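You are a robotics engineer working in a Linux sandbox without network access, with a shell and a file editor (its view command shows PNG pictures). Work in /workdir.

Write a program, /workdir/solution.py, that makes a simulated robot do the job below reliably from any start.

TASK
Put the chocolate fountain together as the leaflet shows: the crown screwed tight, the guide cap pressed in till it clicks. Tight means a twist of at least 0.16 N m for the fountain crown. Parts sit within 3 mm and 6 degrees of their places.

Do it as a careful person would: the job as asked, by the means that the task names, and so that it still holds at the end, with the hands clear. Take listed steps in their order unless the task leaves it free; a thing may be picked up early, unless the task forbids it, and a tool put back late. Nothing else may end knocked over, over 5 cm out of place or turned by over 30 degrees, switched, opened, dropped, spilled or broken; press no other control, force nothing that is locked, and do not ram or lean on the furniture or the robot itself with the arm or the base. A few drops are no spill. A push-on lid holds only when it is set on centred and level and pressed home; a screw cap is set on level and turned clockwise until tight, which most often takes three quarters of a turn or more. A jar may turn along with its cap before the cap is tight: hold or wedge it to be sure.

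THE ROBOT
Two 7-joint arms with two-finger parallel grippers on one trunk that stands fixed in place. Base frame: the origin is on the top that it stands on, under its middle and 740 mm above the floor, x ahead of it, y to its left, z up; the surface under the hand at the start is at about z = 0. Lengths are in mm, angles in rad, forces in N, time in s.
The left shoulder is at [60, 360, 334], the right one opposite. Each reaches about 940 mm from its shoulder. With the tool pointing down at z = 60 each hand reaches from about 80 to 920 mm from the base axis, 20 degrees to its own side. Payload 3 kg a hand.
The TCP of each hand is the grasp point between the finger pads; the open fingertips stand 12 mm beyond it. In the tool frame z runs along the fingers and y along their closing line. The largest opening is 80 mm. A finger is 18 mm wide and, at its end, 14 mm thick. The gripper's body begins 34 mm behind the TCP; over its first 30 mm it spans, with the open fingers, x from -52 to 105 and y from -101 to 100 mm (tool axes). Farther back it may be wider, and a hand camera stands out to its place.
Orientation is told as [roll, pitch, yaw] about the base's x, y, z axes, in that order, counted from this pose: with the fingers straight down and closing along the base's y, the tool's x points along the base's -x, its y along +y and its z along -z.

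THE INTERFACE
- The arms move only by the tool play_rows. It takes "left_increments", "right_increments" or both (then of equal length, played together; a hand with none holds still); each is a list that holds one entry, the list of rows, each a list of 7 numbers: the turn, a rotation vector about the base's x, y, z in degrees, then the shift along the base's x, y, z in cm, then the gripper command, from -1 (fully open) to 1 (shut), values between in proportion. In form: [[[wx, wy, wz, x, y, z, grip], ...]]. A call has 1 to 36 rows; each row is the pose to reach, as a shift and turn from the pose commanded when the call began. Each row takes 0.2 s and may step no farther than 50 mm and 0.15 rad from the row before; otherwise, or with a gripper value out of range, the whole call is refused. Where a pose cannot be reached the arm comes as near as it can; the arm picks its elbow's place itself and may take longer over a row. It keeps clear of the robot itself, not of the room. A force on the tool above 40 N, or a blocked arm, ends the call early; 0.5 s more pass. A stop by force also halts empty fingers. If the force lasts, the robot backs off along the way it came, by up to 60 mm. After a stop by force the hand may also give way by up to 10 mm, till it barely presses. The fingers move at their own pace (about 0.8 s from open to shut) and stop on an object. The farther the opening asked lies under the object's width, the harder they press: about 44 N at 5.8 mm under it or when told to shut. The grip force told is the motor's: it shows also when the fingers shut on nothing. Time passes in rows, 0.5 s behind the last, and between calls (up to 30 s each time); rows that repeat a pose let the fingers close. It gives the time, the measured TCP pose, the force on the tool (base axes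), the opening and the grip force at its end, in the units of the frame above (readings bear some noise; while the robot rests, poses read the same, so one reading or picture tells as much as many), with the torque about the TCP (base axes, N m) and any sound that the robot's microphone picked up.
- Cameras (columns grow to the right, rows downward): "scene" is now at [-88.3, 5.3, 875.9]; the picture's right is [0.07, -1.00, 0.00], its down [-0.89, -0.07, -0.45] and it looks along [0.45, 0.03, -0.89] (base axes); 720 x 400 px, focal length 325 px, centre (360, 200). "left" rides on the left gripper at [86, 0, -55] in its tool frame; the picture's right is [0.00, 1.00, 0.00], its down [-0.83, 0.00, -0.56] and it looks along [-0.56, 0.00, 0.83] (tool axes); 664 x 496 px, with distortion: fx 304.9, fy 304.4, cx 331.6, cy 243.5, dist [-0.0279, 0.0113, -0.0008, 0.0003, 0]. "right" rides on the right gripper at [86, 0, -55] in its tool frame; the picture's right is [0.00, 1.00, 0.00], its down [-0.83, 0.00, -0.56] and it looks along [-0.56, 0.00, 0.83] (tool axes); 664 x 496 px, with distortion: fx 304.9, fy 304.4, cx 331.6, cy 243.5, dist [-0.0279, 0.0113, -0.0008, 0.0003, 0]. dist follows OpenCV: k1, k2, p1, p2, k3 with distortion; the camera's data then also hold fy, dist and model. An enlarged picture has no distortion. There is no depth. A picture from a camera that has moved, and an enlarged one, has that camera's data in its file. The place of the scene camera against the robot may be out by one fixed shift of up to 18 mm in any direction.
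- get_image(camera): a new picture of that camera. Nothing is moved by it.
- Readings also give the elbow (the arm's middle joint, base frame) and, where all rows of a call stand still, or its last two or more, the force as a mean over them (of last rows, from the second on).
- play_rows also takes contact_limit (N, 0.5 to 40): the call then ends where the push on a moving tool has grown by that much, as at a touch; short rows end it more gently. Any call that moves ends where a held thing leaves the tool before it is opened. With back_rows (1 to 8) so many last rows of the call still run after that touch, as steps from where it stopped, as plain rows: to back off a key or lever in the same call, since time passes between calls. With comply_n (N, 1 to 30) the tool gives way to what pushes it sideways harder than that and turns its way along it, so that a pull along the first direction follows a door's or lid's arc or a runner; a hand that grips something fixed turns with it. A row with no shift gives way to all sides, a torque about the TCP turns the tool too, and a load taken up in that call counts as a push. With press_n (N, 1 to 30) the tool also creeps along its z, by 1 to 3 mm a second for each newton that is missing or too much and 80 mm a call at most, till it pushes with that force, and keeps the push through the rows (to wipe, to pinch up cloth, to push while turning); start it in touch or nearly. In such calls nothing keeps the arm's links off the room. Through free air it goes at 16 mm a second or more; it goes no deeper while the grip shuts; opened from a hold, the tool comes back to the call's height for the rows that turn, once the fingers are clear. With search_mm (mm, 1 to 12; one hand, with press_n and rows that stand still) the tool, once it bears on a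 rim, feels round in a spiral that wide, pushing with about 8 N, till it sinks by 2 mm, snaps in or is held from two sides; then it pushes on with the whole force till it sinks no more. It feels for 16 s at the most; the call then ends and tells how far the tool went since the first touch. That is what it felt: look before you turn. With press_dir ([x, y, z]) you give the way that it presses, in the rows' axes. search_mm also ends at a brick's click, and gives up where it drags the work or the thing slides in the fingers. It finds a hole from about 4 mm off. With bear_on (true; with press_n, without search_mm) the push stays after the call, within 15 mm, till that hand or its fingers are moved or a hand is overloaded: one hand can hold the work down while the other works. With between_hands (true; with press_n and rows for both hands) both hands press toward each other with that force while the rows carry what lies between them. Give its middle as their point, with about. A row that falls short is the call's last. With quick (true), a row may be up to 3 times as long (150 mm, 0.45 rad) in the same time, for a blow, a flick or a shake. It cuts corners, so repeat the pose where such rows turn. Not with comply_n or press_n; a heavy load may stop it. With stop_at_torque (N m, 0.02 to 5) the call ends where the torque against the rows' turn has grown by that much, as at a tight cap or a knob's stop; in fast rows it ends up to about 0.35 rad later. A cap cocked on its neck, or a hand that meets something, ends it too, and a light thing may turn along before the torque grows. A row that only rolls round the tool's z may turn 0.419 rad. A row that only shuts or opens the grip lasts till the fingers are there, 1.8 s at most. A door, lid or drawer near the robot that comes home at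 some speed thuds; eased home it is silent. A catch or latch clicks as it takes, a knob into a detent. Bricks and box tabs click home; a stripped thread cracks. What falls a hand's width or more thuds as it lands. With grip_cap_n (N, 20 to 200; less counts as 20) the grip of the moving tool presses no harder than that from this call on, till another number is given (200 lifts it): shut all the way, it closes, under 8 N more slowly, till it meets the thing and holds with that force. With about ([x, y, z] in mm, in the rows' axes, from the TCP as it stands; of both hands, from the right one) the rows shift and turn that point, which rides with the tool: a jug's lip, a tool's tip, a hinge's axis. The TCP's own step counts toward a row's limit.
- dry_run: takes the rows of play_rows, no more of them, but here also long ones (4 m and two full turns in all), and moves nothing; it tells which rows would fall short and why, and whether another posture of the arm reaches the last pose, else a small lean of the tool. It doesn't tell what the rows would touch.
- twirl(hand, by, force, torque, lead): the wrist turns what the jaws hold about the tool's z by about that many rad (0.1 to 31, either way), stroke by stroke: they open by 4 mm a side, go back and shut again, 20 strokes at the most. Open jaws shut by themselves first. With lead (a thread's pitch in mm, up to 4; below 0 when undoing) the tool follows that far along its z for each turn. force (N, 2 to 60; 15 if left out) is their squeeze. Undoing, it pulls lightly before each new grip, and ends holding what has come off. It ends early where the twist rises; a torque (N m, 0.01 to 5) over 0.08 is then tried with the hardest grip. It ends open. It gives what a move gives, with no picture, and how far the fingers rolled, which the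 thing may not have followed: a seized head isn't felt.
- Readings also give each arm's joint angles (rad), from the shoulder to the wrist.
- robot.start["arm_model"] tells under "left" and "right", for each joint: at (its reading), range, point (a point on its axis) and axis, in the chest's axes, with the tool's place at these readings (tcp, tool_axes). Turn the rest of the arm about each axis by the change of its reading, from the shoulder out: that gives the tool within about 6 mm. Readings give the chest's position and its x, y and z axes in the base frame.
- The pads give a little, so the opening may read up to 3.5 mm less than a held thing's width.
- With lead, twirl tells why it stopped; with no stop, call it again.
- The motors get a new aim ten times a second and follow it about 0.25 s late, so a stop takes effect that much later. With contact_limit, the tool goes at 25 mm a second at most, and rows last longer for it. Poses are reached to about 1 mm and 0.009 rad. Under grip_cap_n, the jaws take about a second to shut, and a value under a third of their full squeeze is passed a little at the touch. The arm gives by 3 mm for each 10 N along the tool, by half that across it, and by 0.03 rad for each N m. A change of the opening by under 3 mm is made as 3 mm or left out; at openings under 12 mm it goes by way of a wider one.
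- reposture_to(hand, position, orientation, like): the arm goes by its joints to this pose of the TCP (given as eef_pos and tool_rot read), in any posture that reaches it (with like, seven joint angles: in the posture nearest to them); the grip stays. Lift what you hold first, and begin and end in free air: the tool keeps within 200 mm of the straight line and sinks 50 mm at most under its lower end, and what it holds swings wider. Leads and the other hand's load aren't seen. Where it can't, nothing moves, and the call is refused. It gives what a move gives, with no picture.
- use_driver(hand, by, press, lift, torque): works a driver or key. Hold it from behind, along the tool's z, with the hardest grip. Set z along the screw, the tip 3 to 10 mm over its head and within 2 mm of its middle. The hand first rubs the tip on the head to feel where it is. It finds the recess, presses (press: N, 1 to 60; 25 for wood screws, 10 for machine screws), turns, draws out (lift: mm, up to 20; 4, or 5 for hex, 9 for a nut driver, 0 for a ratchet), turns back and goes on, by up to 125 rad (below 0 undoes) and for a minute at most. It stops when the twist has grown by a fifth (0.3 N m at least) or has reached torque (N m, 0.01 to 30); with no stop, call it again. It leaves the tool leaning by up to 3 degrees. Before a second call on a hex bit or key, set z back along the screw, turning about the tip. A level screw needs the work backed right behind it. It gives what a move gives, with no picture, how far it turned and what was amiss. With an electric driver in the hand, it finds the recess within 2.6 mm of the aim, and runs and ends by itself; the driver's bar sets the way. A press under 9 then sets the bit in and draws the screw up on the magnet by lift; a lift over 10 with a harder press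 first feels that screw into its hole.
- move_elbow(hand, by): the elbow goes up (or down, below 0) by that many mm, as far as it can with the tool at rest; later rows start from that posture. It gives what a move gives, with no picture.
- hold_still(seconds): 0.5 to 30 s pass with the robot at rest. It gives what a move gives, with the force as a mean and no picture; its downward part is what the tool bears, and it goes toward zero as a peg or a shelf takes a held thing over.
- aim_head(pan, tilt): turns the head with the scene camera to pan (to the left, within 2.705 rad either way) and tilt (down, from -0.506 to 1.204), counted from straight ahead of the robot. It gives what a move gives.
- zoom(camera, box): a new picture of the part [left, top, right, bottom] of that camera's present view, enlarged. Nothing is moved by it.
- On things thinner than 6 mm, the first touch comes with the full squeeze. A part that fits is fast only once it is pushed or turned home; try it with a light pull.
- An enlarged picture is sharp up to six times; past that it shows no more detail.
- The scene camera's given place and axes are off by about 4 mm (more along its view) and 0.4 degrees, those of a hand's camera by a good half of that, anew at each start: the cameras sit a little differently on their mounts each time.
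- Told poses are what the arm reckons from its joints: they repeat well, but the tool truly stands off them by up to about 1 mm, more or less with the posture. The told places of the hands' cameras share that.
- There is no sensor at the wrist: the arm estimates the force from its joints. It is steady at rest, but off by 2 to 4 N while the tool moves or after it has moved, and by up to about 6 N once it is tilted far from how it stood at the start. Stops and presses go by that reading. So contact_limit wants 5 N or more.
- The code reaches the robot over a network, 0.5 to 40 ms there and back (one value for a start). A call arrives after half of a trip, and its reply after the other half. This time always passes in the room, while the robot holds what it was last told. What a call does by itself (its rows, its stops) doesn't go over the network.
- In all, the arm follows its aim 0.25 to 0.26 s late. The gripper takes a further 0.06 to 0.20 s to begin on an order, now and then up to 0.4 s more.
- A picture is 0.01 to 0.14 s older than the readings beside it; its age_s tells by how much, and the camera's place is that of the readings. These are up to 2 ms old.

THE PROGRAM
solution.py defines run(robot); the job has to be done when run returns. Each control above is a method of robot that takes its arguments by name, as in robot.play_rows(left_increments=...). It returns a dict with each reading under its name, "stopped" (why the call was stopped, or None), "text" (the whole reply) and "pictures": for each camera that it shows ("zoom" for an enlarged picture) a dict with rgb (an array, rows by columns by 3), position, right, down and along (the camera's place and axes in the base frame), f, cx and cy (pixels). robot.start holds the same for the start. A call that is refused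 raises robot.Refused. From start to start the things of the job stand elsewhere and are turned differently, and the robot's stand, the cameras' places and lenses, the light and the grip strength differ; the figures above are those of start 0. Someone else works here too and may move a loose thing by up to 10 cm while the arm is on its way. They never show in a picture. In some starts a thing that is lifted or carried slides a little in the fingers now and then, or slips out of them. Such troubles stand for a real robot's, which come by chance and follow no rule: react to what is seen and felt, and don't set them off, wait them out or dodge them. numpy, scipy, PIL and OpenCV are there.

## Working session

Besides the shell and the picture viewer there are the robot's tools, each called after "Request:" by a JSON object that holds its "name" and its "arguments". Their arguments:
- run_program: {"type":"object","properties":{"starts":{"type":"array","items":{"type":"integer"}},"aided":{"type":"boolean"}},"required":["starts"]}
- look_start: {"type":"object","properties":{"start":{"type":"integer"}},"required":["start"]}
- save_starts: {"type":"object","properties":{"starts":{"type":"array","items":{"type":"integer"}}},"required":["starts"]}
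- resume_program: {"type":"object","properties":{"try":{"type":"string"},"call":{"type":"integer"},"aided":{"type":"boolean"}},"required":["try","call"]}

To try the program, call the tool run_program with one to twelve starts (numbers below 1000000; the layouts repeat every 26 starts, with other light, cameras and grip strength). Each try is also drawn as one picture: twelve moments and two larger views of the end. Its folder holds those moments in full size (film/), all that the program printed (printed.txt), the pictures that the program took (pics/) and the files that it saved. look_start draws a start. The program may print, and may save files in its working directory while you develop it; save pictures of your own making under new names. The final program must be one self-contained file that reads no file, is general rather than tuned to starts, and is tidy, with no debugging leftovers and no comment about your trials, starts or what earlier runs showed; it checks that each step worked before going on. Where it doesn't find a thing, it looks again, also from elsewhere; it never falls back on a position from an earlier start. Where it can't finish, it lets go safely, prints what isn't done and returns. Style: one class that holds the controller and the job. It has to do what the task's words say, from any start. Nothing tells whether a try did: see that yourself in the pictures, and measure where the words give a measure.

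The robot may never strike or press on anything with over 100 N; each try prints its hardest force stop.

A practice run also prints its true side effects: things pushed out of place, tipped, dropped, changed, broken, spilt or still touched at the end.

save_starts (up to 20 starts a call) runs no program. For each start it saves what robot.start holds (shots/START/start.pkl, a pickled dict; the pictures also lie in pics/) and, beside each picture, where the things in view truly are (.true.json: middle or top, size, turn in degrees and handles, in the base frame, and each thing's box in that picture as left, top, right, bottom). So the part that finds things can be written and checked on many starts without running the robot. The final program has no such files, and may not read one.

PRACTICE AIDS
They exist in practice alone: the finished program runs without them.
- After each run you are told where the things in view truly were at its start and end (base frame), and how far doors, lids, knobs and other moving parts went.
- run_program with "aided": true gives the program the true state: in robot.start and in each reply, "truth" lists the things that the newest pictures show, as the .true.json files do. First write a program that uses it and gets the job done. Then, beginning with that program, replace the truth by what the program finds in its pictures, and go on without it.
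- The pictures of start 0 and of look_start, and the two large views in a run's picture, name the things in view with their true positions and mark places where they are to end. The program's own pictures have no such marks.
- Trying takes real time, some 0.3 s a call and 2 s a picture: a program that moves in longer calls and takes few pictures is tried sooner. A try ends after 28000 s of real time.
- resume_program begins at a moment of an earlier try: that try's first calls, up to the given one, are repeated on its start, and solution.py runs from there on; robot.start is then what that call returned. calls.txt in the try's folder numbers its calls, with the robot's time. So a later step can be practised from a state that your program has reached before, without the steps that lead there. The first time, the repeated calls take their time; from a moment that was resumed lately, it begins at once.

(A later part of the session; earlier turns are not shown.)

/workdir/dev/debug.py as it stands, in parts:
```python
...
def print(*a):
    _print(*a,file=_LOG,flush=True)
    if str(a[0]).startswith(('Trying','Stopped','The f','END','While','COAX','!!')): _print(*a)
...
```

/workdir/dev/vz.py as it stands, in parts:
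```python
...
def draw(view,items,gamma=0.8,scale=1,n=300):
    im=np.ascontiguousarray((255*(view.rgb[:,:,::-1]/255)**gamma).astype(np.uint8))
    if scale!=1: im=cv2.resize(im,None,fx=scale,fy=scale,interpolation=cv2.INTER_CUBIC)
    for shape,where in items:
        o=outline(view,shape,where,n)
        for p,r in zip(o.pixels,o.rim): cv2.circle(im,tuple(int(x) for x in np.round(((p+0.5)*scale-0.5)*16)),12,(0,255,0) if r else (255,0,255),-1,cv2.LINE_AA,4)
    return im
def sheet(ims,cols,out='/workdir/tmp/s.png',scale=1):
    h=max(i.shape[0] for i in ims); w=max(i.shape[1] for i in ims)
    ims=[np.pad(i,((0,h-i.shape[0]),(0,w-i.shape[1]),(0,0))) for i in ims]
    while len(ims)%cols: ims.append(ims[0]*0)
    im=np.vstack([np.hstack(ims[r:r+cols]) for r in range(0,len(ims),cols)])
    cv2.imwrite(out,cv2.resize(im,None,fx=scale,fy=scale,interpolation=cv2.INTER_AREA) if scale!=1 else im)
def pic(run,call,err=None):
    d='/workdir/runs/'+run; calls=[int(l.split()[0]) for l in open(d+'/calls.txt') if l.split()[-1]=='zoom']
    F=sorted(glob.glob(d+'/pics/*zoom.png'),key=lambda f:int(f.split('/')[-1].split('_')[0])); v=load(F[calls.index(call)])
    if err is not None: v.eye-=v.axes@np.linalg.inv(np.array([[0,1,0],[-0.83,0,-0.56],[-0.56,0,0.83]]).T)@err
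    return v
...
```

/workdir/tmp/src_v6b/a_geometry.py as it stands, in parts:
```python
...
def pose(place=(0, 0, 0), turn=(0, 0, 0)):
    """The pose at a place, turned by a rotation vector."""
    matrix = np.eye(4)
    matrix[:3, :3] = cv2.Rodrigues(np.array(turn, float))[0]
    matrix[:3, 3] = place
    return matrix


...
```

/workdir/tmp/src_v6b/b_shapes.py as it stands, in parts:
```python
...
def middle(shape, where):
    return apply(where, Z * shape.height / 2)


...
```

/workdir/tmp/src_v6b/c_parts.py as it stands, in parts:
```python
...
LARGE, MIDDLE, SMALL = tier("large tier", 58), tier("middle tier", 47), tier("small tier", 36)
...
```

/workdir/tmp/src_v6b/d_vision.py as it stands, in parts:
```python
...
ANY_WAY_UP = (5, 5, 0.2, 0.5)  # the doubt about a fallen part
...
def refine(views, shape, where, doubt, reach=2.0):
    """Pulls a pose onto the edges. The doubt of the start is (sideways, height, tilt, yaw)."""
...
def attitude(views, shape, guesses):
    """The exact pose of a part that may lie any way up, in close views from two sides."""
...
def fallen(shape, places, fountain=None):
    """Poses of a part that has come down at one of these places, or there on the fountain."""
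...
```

Request:
{"name": "run_program", "arguments": {"starts": [211,212,215,216,217,218,219,221,230,231,232,233], "aided": false}}

```text
start 211: the program ran to its end; ended at 623 s after 350 calls; force stops 1, the hardest at 40 N; side effects: none; picture: runs/037_start211/film.png
truly, at the start (base frame, mm): fountain base middle [475.0, -59.0, 55.0], turned -91.0 degrees; drive coupling middle [604.0, -58.0, 25.0], turned -8.0 degrees; white auger middle [444.0, -244.0, 77.0], turned 91.0 degrees; riser tube middle [408.0, -317.0, 86.0], turned 163.0 degrees; large tier middle [437.0, 256.0, 30.0], turned 91.0 degrees; black spacer middle [624.0, -184.0, 22.0], turned -151.0 degrees; middle tier middle [400.0, 124.0, 30.0], turned 85.0 degrees; black spacer middle [442.0, -408.0, 22.0], turned 95.0 degrees; small tier middle [618.0, 96.0, 30.0], turned -71.0 degrees; fountain crown middle [538.0, 217.0, 25.0], turned -11.0 degrees; guide cap middle [536.0, 287.0, 27.0], turned 175.0 degrees; fountain board middle [509.0, -42.0, 12.0], turned 91.0 degrees; fountain leaflet middle [193.0, -37.0, 133.0], turned 86.0 degrees
truly, at the end (base frame, mm): fountain base middle [476.0, -59.0, 55.0], turned -91.0 degrees; drive coupling middle [476.0, -59.0, 97.0], turned -2.0 degrees; large tier middle [475.0, -59.0, 116.0], turned 32.0 degrees; black spacer middle [476.0, -59.0, 144.0], turned 179.0 degrees; middle tier middle [476.0, -59.0, 154.0], turned 28.0 degrees; black spacer middle [476.0, -59.0, 182.0], turned 80.0 degrees; small tier middle [476.0, -59.0, 192.0], turned -130.0 degrees; fountain crown middle [476.0, -59.0, 224.0], turned -61.0 degrees; guide cap middle [476.0, -59.0, 237.0], turned 129.0 degrees
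Trying again: the fingertips slid off what they were turning.
Trying again: the fingertips slid off what they were turning.
The fountain is together: the crown is tight and the cap has clicked.

start 212: the program ran to its end; ended at 582 s after 326 calls; force stops 0; side effects: none; picture: runs/037_start212/film.png
truly, at the start (base frame, mm): fountain base middle [495.0, -30.0, 55.0], turned 90.0 degrees; drive coupling middle [555.0, -165.0, 25.0], turned 90.0 degrees; white auger middle [435.0, -230.0, 77.0], turned 90.0 degrees; riser tube middle [465.0, -390.0, 86.0], turned 175.0 degrees; large tier middle [424.0, 319.0, 30.0], turned -103.0 degrees; black spacer middle [629.0, -183.0, 22.0], turned -45.0 degrees; middle tier middle [430.0, 135.0, 30.0], turned 90.0 degrees; black spacer middle [388.0, -192.0, 22.0], turned -84.0 degrees; small tier middle [589.0, 156.0, 30.0], turned 93.0 degrees; fountain crown middle [560.0, 235.0, 25.0], turned 90.0 degrees; guide cap middle [547.0, 334.0, 27.0], turned 98.0 degrees; fountain board middle [505.0, -30.0, 12.0], turned 90.0 degrees; fountain leaflet middle [221.0, -65.0, 133.0], turned 90.0 degrees
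truly, at the end (base frame, mm): fountain base middle [495.0, -30.0, 55.0], turned 90.0 degrees; large tier middle [496.0, -30.0, 116.0], turned -157.0 degrees; black spacer middle [495.0, -29.0, 182.0], turned 20.0 degrees; middle tier middle [495.0, -29.0, 154.0], turned -9.0 degrees; small tier middle [495.0, -29.0, 192.0], turned 108.0 degrees; fountain crown middle [495.0, -30.0, 224.0], turned 51.0 degrees; guide cap middle [495.0, -30.0, 237.0], turned 51.0 degrees
The fountain is together: the crown is tight and the cap has clicked.

start 215: the program ran to its end; ended at 548 s after 300 calls; force stops 0; side effects: none; picture: runs/037_start215/film.png
truly, at the start (base frame, mm): fountain base middle [499.0, -25.0, 55.0], turned 91.0 degrees; drive coupling middle [642.0, 24.0, 25.0], turned -129.0 degrees; white auger middle [443.0, -226.0, 77.0], turned 91.0 degrees; riser tube middle [657.0, -122.0, 86.0], turned -89.0 degrees; large tier middle [410.0, 310.0, 30.0], turned 20.0 degrees; black spacer middle [586.0, -178.0, 22.0], turned -100.0 degrees; middle tier middle [431.0, 138.0, 30.0], turned 91.0 degrees; black spacer middle [577.0, -256.0, 22.0], turned -162.0 degrees; small tier middle [647.0, 237.0, 30.0], turned 94.0 degrees; fountain crown middle [541.0, 224.0, 25.0], turned 173.0 degrees; guide cap middle [564.0, 291.0, 27.0], turned -133.0 degrees; fountain board middle [509.0, -25.0, 12.0], turned 91.0 degrees
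truly, at the end (base frame, mm): fountain base middle [500.0, -25.0, 55.0], turned 91.0 degrees; drive coupling middle [499.0, -25.0, 97.0], turned -89.0 degrees; riser tube middle [499.0, -25.0, 146.0], turned -118.0 degrees; large tier middle [499.0, -25.0, 116.0], turned -63.0 degrees; black spacer middle [499.0, -25.0, 182.0], turned -128.0 degrees; middle tier middle [499.0, -25.0, 154.0], turned 37.0 degrees; small tier middle [499.0, -25.0, 192.0], turned 21.0 degrees; fountain crown middle [499.0, -25.0, 224.0], turned 109.0 degrees; guide cap middle [499.0, -25.0, 237.0], turned -170.0 degrees
Trying again: the auger slipped out.
The fountain is together: the crown is tight and the cap has clicked.

start 216: the program ran to its end; ended at 2707 s after 729 calls; force stops 0; side effects: none; picture: runs/037_start216/film.png
truly, at the start (base frame, mm): fountain base middle [474.0, -49.0, 55.0], turned 84.0 degrees; drive coupling middle [641.0, -63.0, 25.0], turned -41.0 degrees; white auger middle [434.0, -228.0, 77.0], turned 90.0 degrees; riser tube middle [612.0, -232.0, 86.0], turned 161.0 degrees; large tier middle [434.0, 307.0, 30.0], turned -56.0 degrees; black spacer middle [475.0, -297.0, 22.0], turned -175.0 degrees; middle tier middle [431.0, 137.0, 30.0], turned 90.0 degrees; black spacer middle [589.0, -368.0, 22.0], turned -50.0 degrees; small tier middle [644.0, 79.0, 30.0], turned -103.0 degrees; fountain crown middle [562.0, 237.0, 25.0], turned 90.0 degrees; guide cap middle [558.0, 302.0, 27.0], turned 58.0 degrees; fountain board middle [505.0, -28.0, 12.0], turned 90.0 degrees; fountain leaflet middle [203.0, -46.0, 133.0], turned 86.0 degrees
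truly, at the end (base frame, mm): fountain base middle [474.0, -49.0, 55.0], turned 84.0 degrees; riser tube middle [474.0, -49.0, 146.0], turned -166.0 degrees; large tier middle [493.0, 225.0, 43.0], turned -71.0 degrees; black spacer middle [475.0, -297.0, 22.0], turned -175.0 degrees; middle tier middle [431.0, 137.0, 30.0], turned 90.0 degrees; black spacer middle [589.0, -368.0, 22.0], turned -50.0 degrees; small tier middle [644.0, 79.0, 30.0], turned -103.0 degrees; fountain crown middle [562.0, 237.0, 25.0], turned 91.0 degrees; guide cap middle [558.0, 302.0, 27.0], turned 58.0 degrees
Trying again: the large tier slipped out.
Trying again: the large tier can't be found.
Trying again: the large tier can't be found.
Trying again: the large tier slipped out.
Trying again: the large tier can't be made out.
Trying again: the large tier can't be made out.
Trying again: the large tier can't be made out.
Trying again: the large tier can't be made out.
Trying again: the large tier can't be made out.
Trying again: the large tier can't be made out.
Trying again: the large tier can't be made out.
Trying again: the large tier can't be made out.
Trying again: the large tier can't be made out.
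Trying again: the large tier can't be made out.
Trying again: the large tier can't be made out.
Trying again: the large tier can't be made out.
Trying again: the large tier can't be made out.
Stopped: the large tier is not where it was. Not done: large tier, spacer, middle tier, spacer, small tier, crown, guide cap

start 217: the program ran to its end; ended at 538 s after 305 calls; force stops 0; side effects: none; picture: runs/037_start217/film.png
truly, at the start (base frame, mm): fountain base middle [437.0, -47.0, 55.0], turned 94.0 degrees; drive coupling middle [578.0, -154.0, 25.0], turned -155.0 degrees; white auger middle [435.0, -230.0, 77.0], turned 90.0 degrees; riser tube middle [473.0, -333.0, 86.0], turned 69.0 degrees; large tier middle [408.0, 344.0, 30.0], turned -74.0 degrees; black spacer middle [617.0, -249.0, 22.0], turned -138.0 degrees; middle tier middle [654.0, 229.0, 30.0], turned 5.0 degrees; black spacer middle [489.0, -429.0, 18.0], turned 18.0 degrees; small tier middle [408.0, 119.0, 30.0], turned 49.0 degrees; fountain crown middle [545.0, 250.0, 25.0], turned 1.0 degrees; guide cap middle [545.0, 315.0, 27.0], turned 90.0 degrees; fountain board middle [505.0, -30.0, 12.0], turned 90.0 degrees; fountain leaflet middle [207.0, -36.0, 133.0], turned 91.0 degrees
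truly, at the end (base frame, mm): fountain base middle [437.0, -47.0, 55.0], turned 94.0 degrees; large tier middle [437.0, -47.0, 116.0], turned -111.0 degrees; middle tier middle [437.0, -47.0, 154.0], turned -33.0 degrees; black spacer middle [437.0, -47.0, 182.0], turned 75.0 degrees; small tier middle [437.0, -47.0, 192.0], turned 45.0 degrees; fountain crown middle [437.0, -47.0, 224.0], turned -28.0 degrees; guide cap middle [437.0, -47.0, 237.0], turned 45.0 degrees
Trying again: the large tier slipped out.
The fountain is together: the crown is tight and the cap has clicked.

start 218: the program ran to its end; ended at 552 s after 309 calls; force stops 0; side effects: none; picture: runs/037_start218/film.png
truly, at the start (base frame, mm): fountain base middle [463.0, -37.0, 55.0], turned -169.0 degrees; drive coupling middle [625.0, -106.0, 25.0], turned -46.0 degrees; white auger middle [426.0, -243.0, 77.0], turned 90.0 degrees; riser tube middle [378.0, -429.0, 86.0], turned 109.0 degrees; large tier middle [417.0, 326.0, 30.0], turned 64.0 degrees; black spacer middle [629.0, -244.0, 22.0], turned -154.0 degrees; middle tier middle [399.0, 142.0, 30.0], turned -91.0 degrees; black spacer middle [554.0, -187.0, 22.0], turned -72.0 degrees; small tier middle [620.0, 78.0, 30.0], turned -77.0 degrees; fountain crown middle [565.0, 197.0, 25.0], turned 133.0 degrees; guide cap middle [554.0, 313.0, 27.0], turned -92.0 degrees; fountain board middle [497.0, -43.0, 12.0], turned 90.0 degrees
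truly, at the end (base frame, mm): fountain base middle [463.0, -37.0, 55.0], turned -169.0 degrees; large tier middle [463.0, -36.0, 116.0], turned 20.0 degrees; black spacer middle [463.0, -38.0, 182.0], turned 63.0 degrees; middle tier middle [463.0, -36.0, 154.0], turned -12.0 degrees; small tier middle [463.0, -38.0, 192.0], turned 91.0 degrees; fountain crown middle [463.0, -37.0, 224.0], turned 91.0 degrees; guide cap middle [463.0, -37.0, 237.0], turned -128.0 degrees
The fountain is together: the crown is tight and the cap has clicked.

start 219: the program ran to its end; ended at 551 s after 314 calls; force stops 0; side effects: none; picture: runs/037_start219/film.png
truly, at the start (base frame, mm): fountain base middle [431.0, -103.0, 55.0], turned 99.0 degrees; drive coupling middle [638.0, -101.0, 25.0], turned 2.0 degrees; white auger middle [435.0, -230.0, 77.0], turned 90.0 degrees; riser tube middle [614.0, -196.0, 86.0], turned -49.0 degrees; large tier middle [440.0, 270.0, 30.0], turned 90.0 degrees; black spacer middle [577.0, -410.0, 22.0], turned 24.0 degrees; middle tier middle [460.0, 114.0, 30.0], turned -93.0 degrees; black spacer middle [391.0, -384.0, 22.0], turned 170.0 degrees; small tier middle [624.0, 318.0, 30.0], turned -122.0 degrees; fountain crown middle [566.0, 219.0, 25.0], turned -120.0 degrees; guide cap middle [545.0, 315.0, 27.0], turned 90.0 degrees; fountain board middle [505.0, -30.0, 12.0], turned 90.0 degrees; fountain leaflet middle [200.0, 54.0, 133.0], turned 95.0 degrees
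truly, at the end (base frame, mm): fountain base middle [431.0, -103.0, 55.0], turned 99.0 degrees; drive coupling middle [431.0, -103.0, 97.0], turned 9.0 degrees; riser tube middle [431.0, -103.0, 146.0], turned 66.0 degrees; large tier middle [431.0, -102.0, 116.0], turned 154.0 degrees; black spacer middle [431.0, -103.0, 184.0], turned 113.0 degrees; middle tier middle [431.0, -103.0, 156.0], turned -37.0 degrees; small tier middle [431.0, -103.0, 194.0], turned -130.0 degrees; fountain crown middle [431.0, -103.0, 225.0], turned -141.0 degrees; guide cap middle [431.0, -103.0, 238.0], turned 38.0 degrees
The fountain is together: the crown is tight and the cap has clicked.

start 221: the program ran to its end; ended at 549 s after 312 calls; force stops 0; side effects: none; picture: runs/037_start221/film.png
truly, at the start (base frame, mm): fountain base middle [466.0, -115.0, 55.0], turned 180.0 degrees; drive coupling middle [602.0, -61.0, 25.0], turned -16.0 degrees; white auger middle [451.0, -254.0, 77.0], turned 90.0 degrees; riser tube middle [557.0, -339.0, 86.0], turned -107.0 degrees; large tier middle [422.0, 299.0, 30.0], turned -152.0 degrees; black spacer middle [605.0, -421.0, 22.0], turned -17.0 degrees; middle tier middle [431.0, 107.0, 30.0], turned 126.0 degrees; black spacer middle [667.0, -88.0, 22.0], turned -158.0 degrees; small tier middle [584.0, 100.0, 30.0], turned 70.0 degrees; fountain crown middle [572.0, 212.0, 25.0], turned 90.0 degrees; guide cap middle [547.0, 307.0, 27.0], turned -65.0 degrees; fountain board middle [519.0, -53.0, 12.0], turned 90.0 degrees; fountain leaflet middle [242.0, -103.0, 133.0], turned 88.0 degrees
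truly, at the end (base frame, mm): fountain base middle [466.0, -115.0, 55.0], turned 180.0 degrees; drive coupling middle [467.0, -114.0, 97.0], turned 0.0 degrees; large tier middle [466.0, -114.0, 116.0], turned -80.0 degrees; black spacer middle [466.0, -114.0, 182.0], turned -16.0 degrees; middle tier middle [466.0, -115.0, 154.0], turned 104.0 degrees; black spacer middle [466.0, -115.0, 144.0], turned -136.0 degrees; small tier middle [466.0, -114.0, 192.0], turned 13.0 degrees; fountain crown middle [466.0, -115.0, 224.0], turned 174.0 degrees; guide cap middle [466.0, -115.0, 237.0], turned -110.0 degrees
Trying again: the drive coupling is not where it was.
The fountain is together: the crown is tight and the cap has clicked.

start 230: the program ran to its end; ended at 617 s after 340 calls; force stops 0; side effects: none; picture: runs/037_start230/film.png
truly, at the start (base frame, mm): fountain base middle [440.0, -112.0, 55.0], turned -179.0 degrees; drive coupling middle [629.0, -69.0, 25.0], turned -11.0 degrees; white auger middle [434.0, -233.0, 77.0], turned 91.0 degrees; riser tube middle [496.0, -343.0, 86.0], turned -144.0 degrees; large tier middle [408.0, 314.0, 30.0], turned -109.0 degrees; black spacer middle [590.0, 58.0, 22.0], turned -63.0 degrees; middle tier middle [422.0, 132.0, 30.0], turned 91.0 degrees; black spacer middle [627.0, -204.0, 22.0], turned -157.0 degrees; small tier middle [480.0, 25.0, 30.0], turned 93.0 degrees; fountain crown middle [561.0, 163.0, 25.0], turned -138.0 degrees; guide cap middle [563.0, 312.0, 27.0], turned 129.0 degrees; fountain board middle [500.0, -32.0, 12.0], turned 91.0 degrees
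truly, at the end (base frame, mm): fountain base middle [440.0, -112.0, 55.0], turned -179.0 degrees; drive coupling middle [440.0, -112.0, 97.0], turned 0.0 degrees; large tier middle [440.0, -112.0, 116.0], turned 169.0 degrees; black spacer middle [440.0, -112.0, 182.0], turned -93.0 degrees; middle tier middle [440.0, -111.0, 154.0], turned -146.0 degrees; black spacer middle [440.0, -111.0, 144.0], turned 6.0 degrees; small tier middle [440.0, -112.0, 192.0], turned 57.0 degrees; fountain crown middle [440.0, -112.0, 224.0], turned -19.0 degrees; guide cap middle [440.0, -112.0, 237.0], turned 75.0 degrees
Trying again: the fingertips slid off what they were turning.
The fountain is together: the crown is tight and the cap has clicked.

start 231: the program ran to its end; ended at 554 s after 315 calls; force stops 0; side effects: none; picture: runs/037_start231/film.png
truly, at the start (base frame, mm): fountain base middle [441.0, -97.0, 55.0], turned -94.0 degrees; drive coupling middle [606.0, -156.0, 25.0], turned -112.0 degrees; white auger middle [440.0, -229.0, 77.0], turned 91.0 degrees; riser tube middle [496.0, -300.0, 86.0], turned 54.0 degrees; large tier middle [455.0, 324.0, 30.0], turned 4.0 degrees; black spacer middle [667.0, -209.0, 19.0], turned -53.0 degrees; middle tier middle [392.0, 105.0, 30.0], turned 2.0 degrees; black spacer middle [436.0, -403.0, 22.0], turned 25.0 degrees; small tier middle [523.0, 96.0, 30.0], turned -143.0 degrees; fountain crown middle [559.0, 238.0, 25.0], turned 91.0 degrees; guide cap middle [561.0, 334.0, 27.0], turned 63.0 degrees; fountain board middle [507.0, -28.0, 12.0], turned 91.0 degrees
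truly, at the end (base frame, mm): fountain base middle [441.0, -97.0, 55.0], turned -94.0 degrees; drive coupling middle [441.0, -97.0, 97.0], turned -94.0 degrees; large tier middle [441.0, -97.0, 116.0], turned -168.0 degrees; black spacer middle [442.0, -97.0, 182.0], turned 60.0 degrees; middle tier middle [442.0, -97.0, 154.0], turned -147.0 degrees; small tier middle [442.0, -97.0, 192.0], turned -91.0 degrees; fountain crown middle [442.0, -97.0, 224.0], turned -61.0 degrees; guide cap middle [442.0, -97.0, 237.0], turned 13.0 degrees
The fountain is together: the crown is tight and the cap has clicked.

start 232: the program ran to its end; ended at 670 s after 386 calls; force stops 0; side effects: none; picture: runs/037_start232/film.png
truly, at the start (base frame, mm): fountain base middle [467.0, -82.0, 55.0], turned 9.0 degrees; drive coupling middle [614.0, -77.0, 25.0], turned -39.0 degrees; white auger middle [432.0, -273.0, 77.0], turned 90.0 degrees; riser tube middle [382.0, -408.0, 86.0], turned 174.0 degrees; large tier middle [408.0, 278.0, 30.0], turned 47.0 degrees; black spacer middle [575.0, -403.0, 22.0], turned 45.0 degrees; middle tier middle [430.0, 92.0, 30.0], turned 90.0 degrees; black spacer middle [566.0, -225.0, 22.0], turned -163.0 degrees; small tier middle [623.0, 56.0, 30.0], turned -92.0 degrees; fountain crown middle [564.0, 156.0, 25.0], turned 66.0 degrees; guide cap middle [524.0, 228.0, 27.0], turned -20.0 degrees; fountain board middle [503.0, -73.0, 12.0], turned 90.0 degrees
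truly, at the end (base frame, mm): fountain base middle [468.0, -82.0, 55.0], turned 9.0 degrees; drive coupling middle [468.0, -82.0, 97.0], turned -81.0 degrees; large tier middle [467.0, -82.0, 116.0], turned 150.0 degrees; black spacer middle [467.0, -82.0, 182.0], turned 65.0 degrees; middle tier middle [467.0, -82.0, 154.0], turned 105.0 degrees; small tier middle [467.0, -82.0, 192.0], turned -117.0 degrees; fountain crown middle [467.0, -82.0, 224.0], turned 165.0 degrees; guide cap middle [467.0, -82.0, 237.0], turned -52.0 degrees
Trying again: the riser tube slipped out.
Trying again: the small tier is not where it was.
The fountain is together: the crown is tight and the cap has clicked.

start 233: the program ran to its end; ended at 590 s after 340 calls; force stops 0; side effects: none; picture: runs/037_start233/film.png
truly, at the start (base frame, mm): fountain base middle [495.0, -83.0, 55.0], turned -115.0 degrees; drive coupling middle [630.0, -170.0, 25.0], turned -78.0 degrees; white auger middle [446.0, -235.0, 77.0], turned 90.0 degrees; riser tube middle [446.0, -384.0, 86.0], turned -69.0 degrees; large tier middle [428.0, 280.0, 30.0], turned 99.0 degrees; black spacer middle [510.0, -274.0, 22.0], turned 179.0 degrees; middle tier middle [675.0, 158.0, 28.0], turned 23.0 degrees; black spacer middle [630.0, -380.0, 22.0], turned -150.0 degrees; small tier middle [457.0, 137.0, 30.0], turned 153.0 degrees; fountain crown middle [556.0, 257.0, 25.0], turned -31.0 degrees; guide cap middle [547.0, 332.0, 27.0], turned 23.0 degrees; fountain board middle [516.0, -36.0, 12.0], turned 90.0 degrees; fountain leaflet middle [218.0, -91.0, 133.0], turned 85.0 degrees
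truly, at the end (base frame, mm): fountain base middle [495.0, -84.0, 55.0], turned -115.0 degrees; drive coupling middle [495.0, -84.0, 97.0], turned -114.0 degrees; large tier middle [494.0, -84.0, 116.0], turned 68.0 degrees; black spacer middle [495.0, -84.0, 182.0], turned 41.0 degrees; middle tier middle [495.0, -84.0, 154.0], turned 164.0 degrees; small tier middle [495.0, -84.0, 192.0], turned -21.0 degrees; fountain crown middle [495.0, -84.0, 224.0], turned -77.0 degrees; guide cap middle [495.0, -84.0, 237.0], turned -25.0 degrees
The fountain is together: the crown is tight and the cap has clicked.
```

```bash
cd /workdir; ls runs/037_start216 runs/037_start216/film; ls runs/037_start216/pics | wc -l; sed -n 1,5p runs/037_start216/calls.txt | cut -c1-250; cat dev/vz.py
```

```text
runs/037_start216:
calls.txt
film
film.png
pics
printed.txt
solution.py

runs/037_start216/film:
00_0s.png
01_75s.png
02_132s.png
03_200s.png
04_358s.png
05_583s.png
06_929s.png
07_1214s.png
08_1519s.png
09_1784s.png
10_2205s.png
11_2707s.png
602
1 2.8 s play_rows
2 6.9 s play_rows
3 8.0 s aim_head
4 8.0 s get_image
5 8.0 s zoom
import json,glob,sys,time
exec(open('/workdir/src/a_geometry.py').read()+open('/workdir/src/b_shapes.py').read()+open('/workdir/src/c_parts.py').read()+open('/workdir/src/d_vision.py').read())
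def load(path):
    path=path[:-4] if path.endswith('.png') else path
    j=json.load(open(path+'.json')); rgb=cv2.imread(path+'.png')[:,:,::-1]
    return Record(rgb=np.float32(rgb),eye=np.array(j['position']),axes=np.column_stack([j['right'],j['down'],j['along']]),focal=j['f'],centre=np.array([j['cx'],j['cy']])-0.5,solids=[],known=[],traced=[],fields={},blurred={},path=path)
def truth(s):
    T={}
    for f in glob.glob(f'/workdir/shots/{s%26}/pics/*.true.json'):
        j=json.load(open(f)); L=j if isinstance(j,list) else j['things']
        for t in L: T[(t['name'],tuple(t['centre']))]=t
    return list(T.values())
NAMES={'base':BASE,'coupling':COUPLING,'auger':AUGER,'tube':TUBE,'large':LARGE,'middle':MIDDLE,'small':SMALL,'spacer':SPACER,'crown':CROWN,'cap':CAP}
def draw(view,items,gamma=0.8,scale=1,n=300):
    im=np.ascontiguousarray((255*(view.rgb[:,:,::-1]/255)**gamma).astype(np.uint8))
    if scale!=1: im=cv2.resize(im,None,fx=scale,fy=scale,interpolation=cv2.INTER_CUBIC)
    for shape,where in items:
        o=outline(view,shape,where,n)
        for p,r in zip(o.pixels,o.rim): cv2.circle(im,tuple(int(x) for x in np.round(((p+0.5)*scale-0.5)*16)),12,(0,255,0) if r else (255,0,255),-1,cv2.LINE_AA,4)
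    return im
def sheet(ims,cols,out='/workdir/tmp/s.png',scale=1):
    h=max(i.shape[0] for i in ims); w=max(i.shape[1] for i in ims)
    ims=[np.pad(i,((0,h-i.shape[0]),(0,w-i.shape[1]),(0,0))) for i in ims]
    while len(ims)%cols: ims.append(ims[0]*0)
    im=np.vstack([np.hstack(ims[r:r+cols]) for r in range(0,len(ims),cols)])
    cv2.imwrite(out,cv2.resize(im,None,fx=scale,fy=scale,interpolation=cv2.INTER_AREA) if scale!=1 else im)
def pic(run,call,err=None):
    d='/workdir/runs/'+run; calls=[int(l.split()[0]) for l in open(d+'/calls.txt') if l.split()[-1]=='zoom']
    F=sorted(glob.glob(d+'/pics/*zoom.png'),key=lambda f:int(f.split('/')[-1].split('_')[0])); v=load(F[calls.index(call)])
    if err is not None: v.eye-=v.axes@np.linalg.inv(np.array([[0,1,0],[-0.83,0,-0.56],[-0.56,0,0.83]]).T)@err
    return v
STACK=[BASE]
for _s in STEPS: STACK.append(stacked(STACK[-1],_s[0],_s[3]))
```

View /workdir/runs/037_start216/film.png

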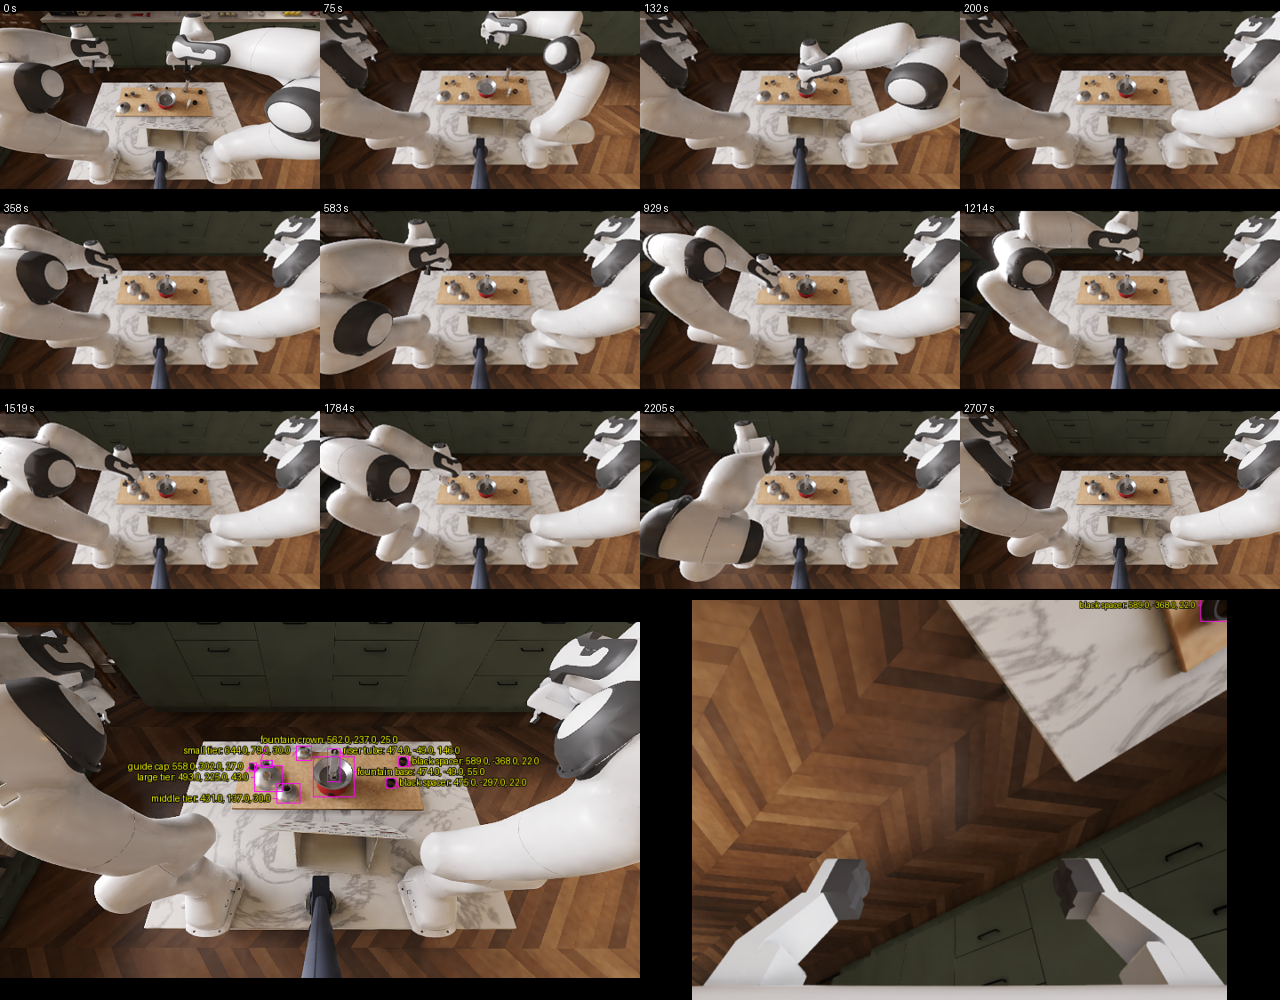

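```bash
cd /workdir; export OMP_NUM_THREADS=1; awk '$4=="zoom"{printf "%s(%d) ",$1,$2}' runs/037_start216/calls.txt | cut -c1-1400; python3 - <<'EOF'
exec(open('dev/vz.py').read())
run='037_start216'
calls=[int(l.split()[0]) for l in open('runs/'+run+'/calls.txt') if l.split()[-1]=='zoom']
sel=[c for c in calls if 95<c<260][:30]
ims=[]
for c in sel:
    v=pic(run,c); im=cv2.resize(draw(v,[]),(332,248),interpolation=cv2.INTER_AREA); cv2.putText(im,str(c),(4,20),0,0.7,(0,255,255),2); ims.append(im)
sheet(ims,6)
EOF
```

```text
5(8) 6(18) 7(19) 8(19) 10(47) 12(53) 14(59) 16(66) 18(68) 20(74) 22(82) 28(93) 29(94) 36(104) 38(108) 40(116) 41(116) 47(129) 48(131) 49(131) 58(150) 59(150) 61(155) 63(162) 69(172) 70(173) 80(195) 83(205) 85(209) 87(213) 89(220) 91(224) 100(238) 102(253) 104(257) 106(275) 108(280) 110(290) 112(295) 114(299) 118(321) 120(324) 123(332) 125(358) 127(362) 129(380) 131(384) 133(392) 136(404) 138(407) 141(419) 143(437) 145(441) 148(467) 150(471) 152(480) 154(486) 156(490) 160(500) 163(520) 165(524) 167(537) 169(541) 171(549) 173(553) 175(557) 178(571) 180(574) 183(582) 185(601) 187(605) 189(622) 191(626) 193(634) 195(638) 197(642) 200(659) 202(662) 205(674) 207(694) 209(698) 212(730) 214(734) 216(744) 220(752) 223(772) 225(777) 227(790) 229(794) 231(803) 234(814) 236(817) 239(825) 241(848) 243(852) 245(871) 247(875) 249(885) 253(901) 255(904) 258(915) 260(928) 262(935) 264(939) 272(960) 274(977) 276(981) 278(1001) 280(1005) 282(1015) 285(1027) 287(1030) 290(1038) 292(1062) 294(1066) 296(1085) 298(1089) 300(1099) 303(1111) 305(1114) 308(1126) 310(1143) 312(1150) 314(1154) 318(1166) 320(1179) 322(1183) 324(1196) 326(1200) 328(1210) 330(1213) 332(1217) 334(1226) 336(1230) 338(1232) 342(1241) 344(1254) 346(1256) 348(1270) 351(1280) 353(1284) 356(1293) 358(1310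) 360(1314) 362(1318) 366(1331) 368(1343) 370(1347) 372(1360) 374(1364) 376(1374) 380(1387) 382(1389) 385(1397) 387(1419) 389(142
```

View /workdir/tmp/s.png

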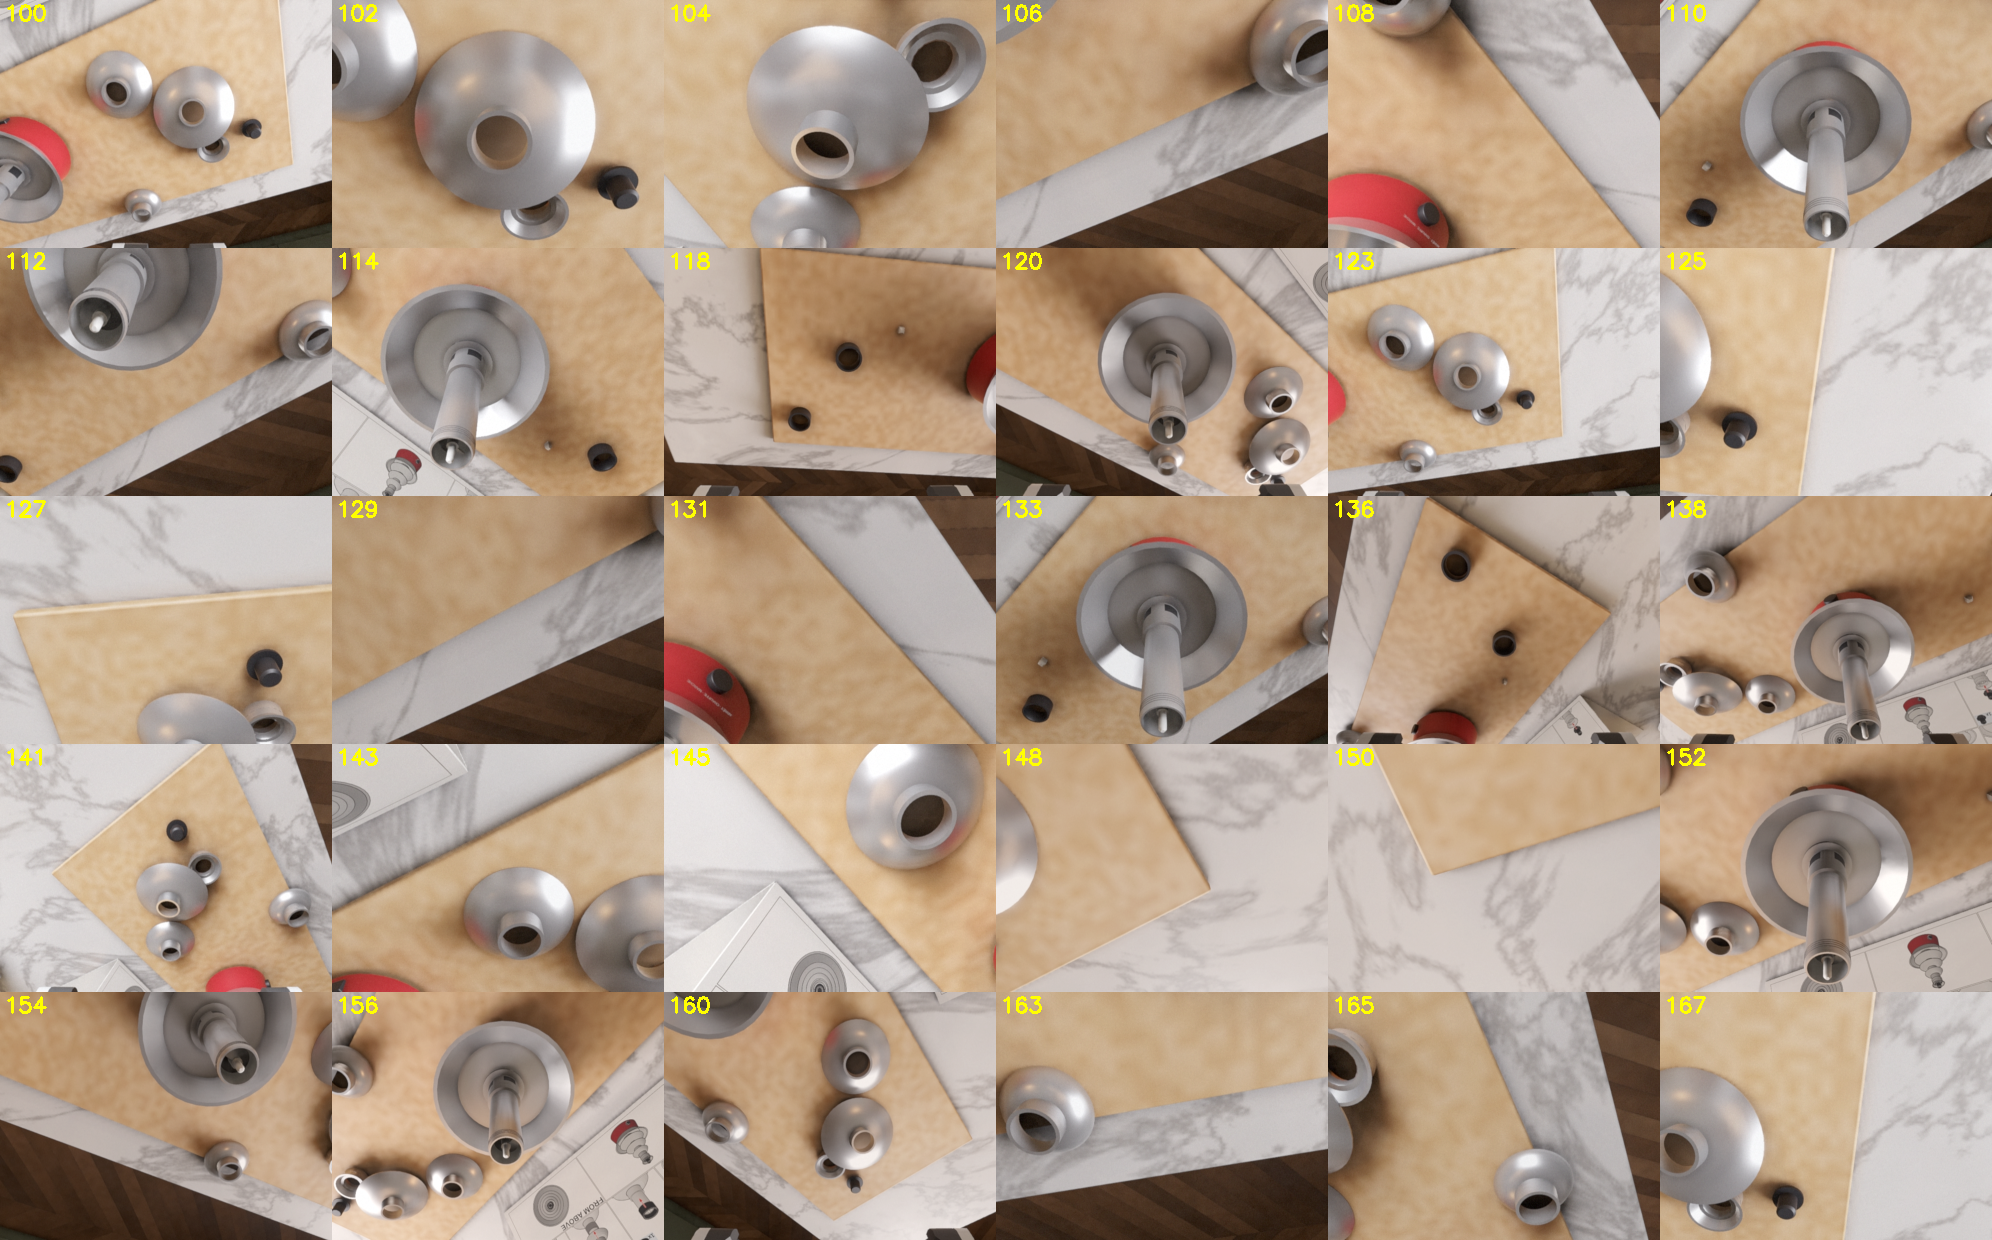

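```bash
cd /workdir; export OMP_NUM_THREADS=1; cat > tmp/l216.py <<'EOF'
exec(open('dev/vz.py').read())
run='037_start216'
ims=[]
for pair in ((102,104),(163,165),(167,169)):
    views=[pic(run,c) for c in pair]
    place=np.array([493,225,43.])
    t=time.time(); fit=attitude(views,LARGE,fallen(LARGE,[np.array([493,225,12.])]))
    print(pair,fit.match,middle(LARGE,fit.pose).round(1),fit.pose[:3,2].round(2),time.time()-t)
    for v in views:
        f=refine([v],LARGE,fit.pose,ANY_WAY_UP); print('  single',f.match,middle(LARGE,f.pose).round(1),f.pose[:3,2].round(2))
        ims.append(draw(v,[(LARGE,fit.pose)]))
sheet(ims[:2],2)
EOF
python3 tmp/l216.py
```

```text
(102, 104) 0.3657098998520043 [496.2 221.5  27.2] [ 0.06 -0.13 -0.99] 4.411760330200195
  single 0.4976127378383829 [496.5 221.6  26.7] [ 0.07 -0.13 -0.99]
  single 0.33668922215835934 [496.3 221.6  26.8] [ 0.1  -0.15 -0.98]
(163, 165) 0.32261392215178125 [496.4 221.1  38.2] [-0.23 -0.03  0.97] 2.060363531112671
  single 0.0 [496.4 221.1  38.2] [-0.23 -0.03  0.97]
  single 0.29544477709481176 [497.1 221.6  37.5] [-0.26 -0.05  0.96]
(167, 169) 0.397513634602143 [492.8 227.9  44.9] [-0.09 -0.91 -0.4 ] 3.7871780395507812
  single 0.35951931347446525 [493.1 228.1  44.3] [-0.08 -0.91 -0.4 ]
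  single 0.5092969221923097 [493.  227.6  45.1] [-0.09 -0.9  -0.42]
```

View /workdir/tmp/s.png

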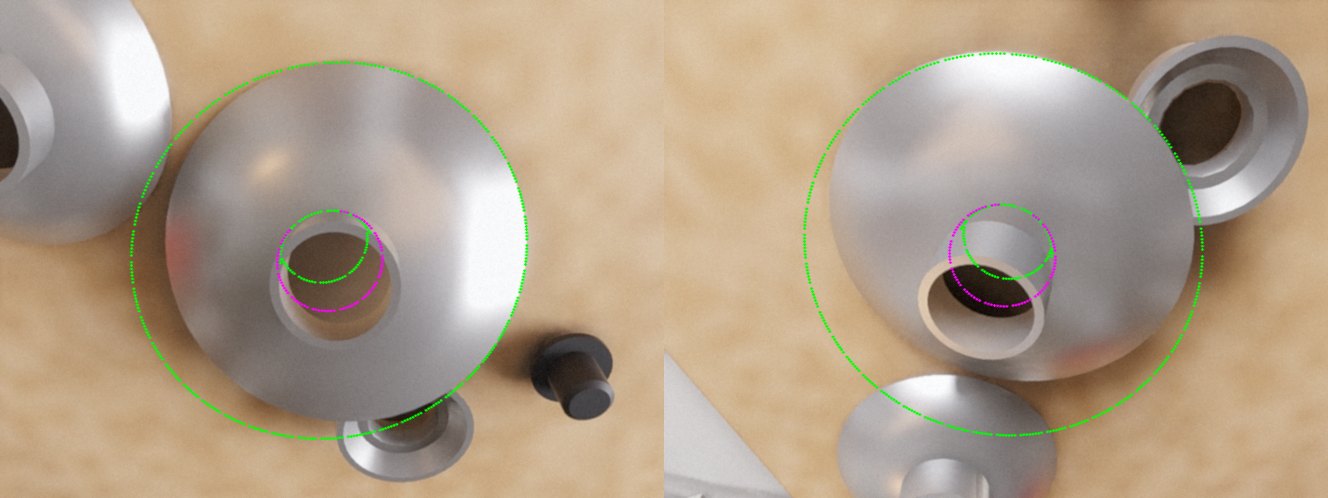

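```bash
cd /workdir; export OMP_NUM_THREADS=1; cat > tmp/l216.py <<'EOF'
exec(open('dev/vz.py').read())
run='037_start216'
ims=[]
calls=[int(l.split()[0]) for l in open('runs/'+run+'/calls.txt') if l.split()[-1]=='zoom']
G=[pose((493,225,z),np.array([a,b,0])) @ pose(-Z*17.5) for a in np.arange(-.4,.41,.1) for b in np.arange(-.4,.41,.1) for z in (35,43,50)]
for pair in ((102,104),(262,264)):
    views=[pic(run,c) for c in pair]
    t=time.time(); fit=attitude(views,LARGE,G)
    print(pair,fit.match,middle(LARGE,fit.pose).round(1),fit.pose[:3,2].round(2),time.time()-t)
    for v in views:
        f=refine([v],LARGE,fit.pose,ANY_WAY_UP); print('  single',f.match,middle(LARGE,f.pose).round(1),f.pose[:3,2].round(2))
        ims.append(draw(v,[(LARGE,fit.pose)]))
sheet(ims,2)
EOF
python3 tmp/l216.py; sed -n 255,300p runs/037_start216/calls.txt | tr '\n' ';'
```

```text
(102, 104) 0.3943980965560594 [493.2 223.   42.5] [-0.24 -0.05  0.97] 3.9105277061462402
  single 0.567715314048507 [493.8 223.1  41.1] [-0.25 -0.09  0.96]
  single 0.8601630706444154 [492.9 221.9  40.6] [-0.24 -0.04  0.97]
(262, 264) 0.4207248849951312 [493.1 224.8  43. ] [-0.22 -0.04  0.97] 4.052561283111572
  single 0.8797514595207154 [494.9 225.2  40. ] [-0.24 -0.04  0.97]
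  single 0.8692991229513335 [492.5 222.7  40.1] [-0.24 -0.04  0.97]
255 904.0 s zoom;256 910.2 s play_rows;257 915.8 s play_rows;258 915.8 s zoom;259 928.6 s play_rows;260 928.6 s zoom;261 935.1 s play_rows;262 935.1 s zoom;263 939.2 s play_rows;264 939.2 s zoom;265 947.8 s play_rows;266 949.5 s play_rows;267 951.1 s play_rows;268 952.2 s play_rows;269 953.3 s play_rows;270 956.4 s play_rows;271 960.2 s play_rows;272 960.2 s zoom;273 977.1 s play_rows;274 977.1 s zoom;275 981.3 s play_rows;276 981.3 s zoom;277 1001.0 s play_rows;278 1001.0 s zoom;279 1005.1 s play_rows;280 1005.1 s zoom;281 1015.1 s play_rows;282 1015.1 s zoom;283 1024.1 s play_rows;284 1027.5 s play_rows;285 1027.5 s zoom;286 1030.2 s play_rows;287 1030.2 s zoom;288 1034.7 s play_rows;289 1038.3 s play_rows;290 1038.3 s zoom;291 1062.2 s play_rows;292 1062.2 s zoom;293 1066.2 s play_rows;294 1066.2 s zoom;295 1085.5 s play_rows;296 1085.5 s zoom;297 1089.7 s play_rows;298 1089.7 s zoom;299 1099.4 s play_rows;300 1099.4 s zoom;
```

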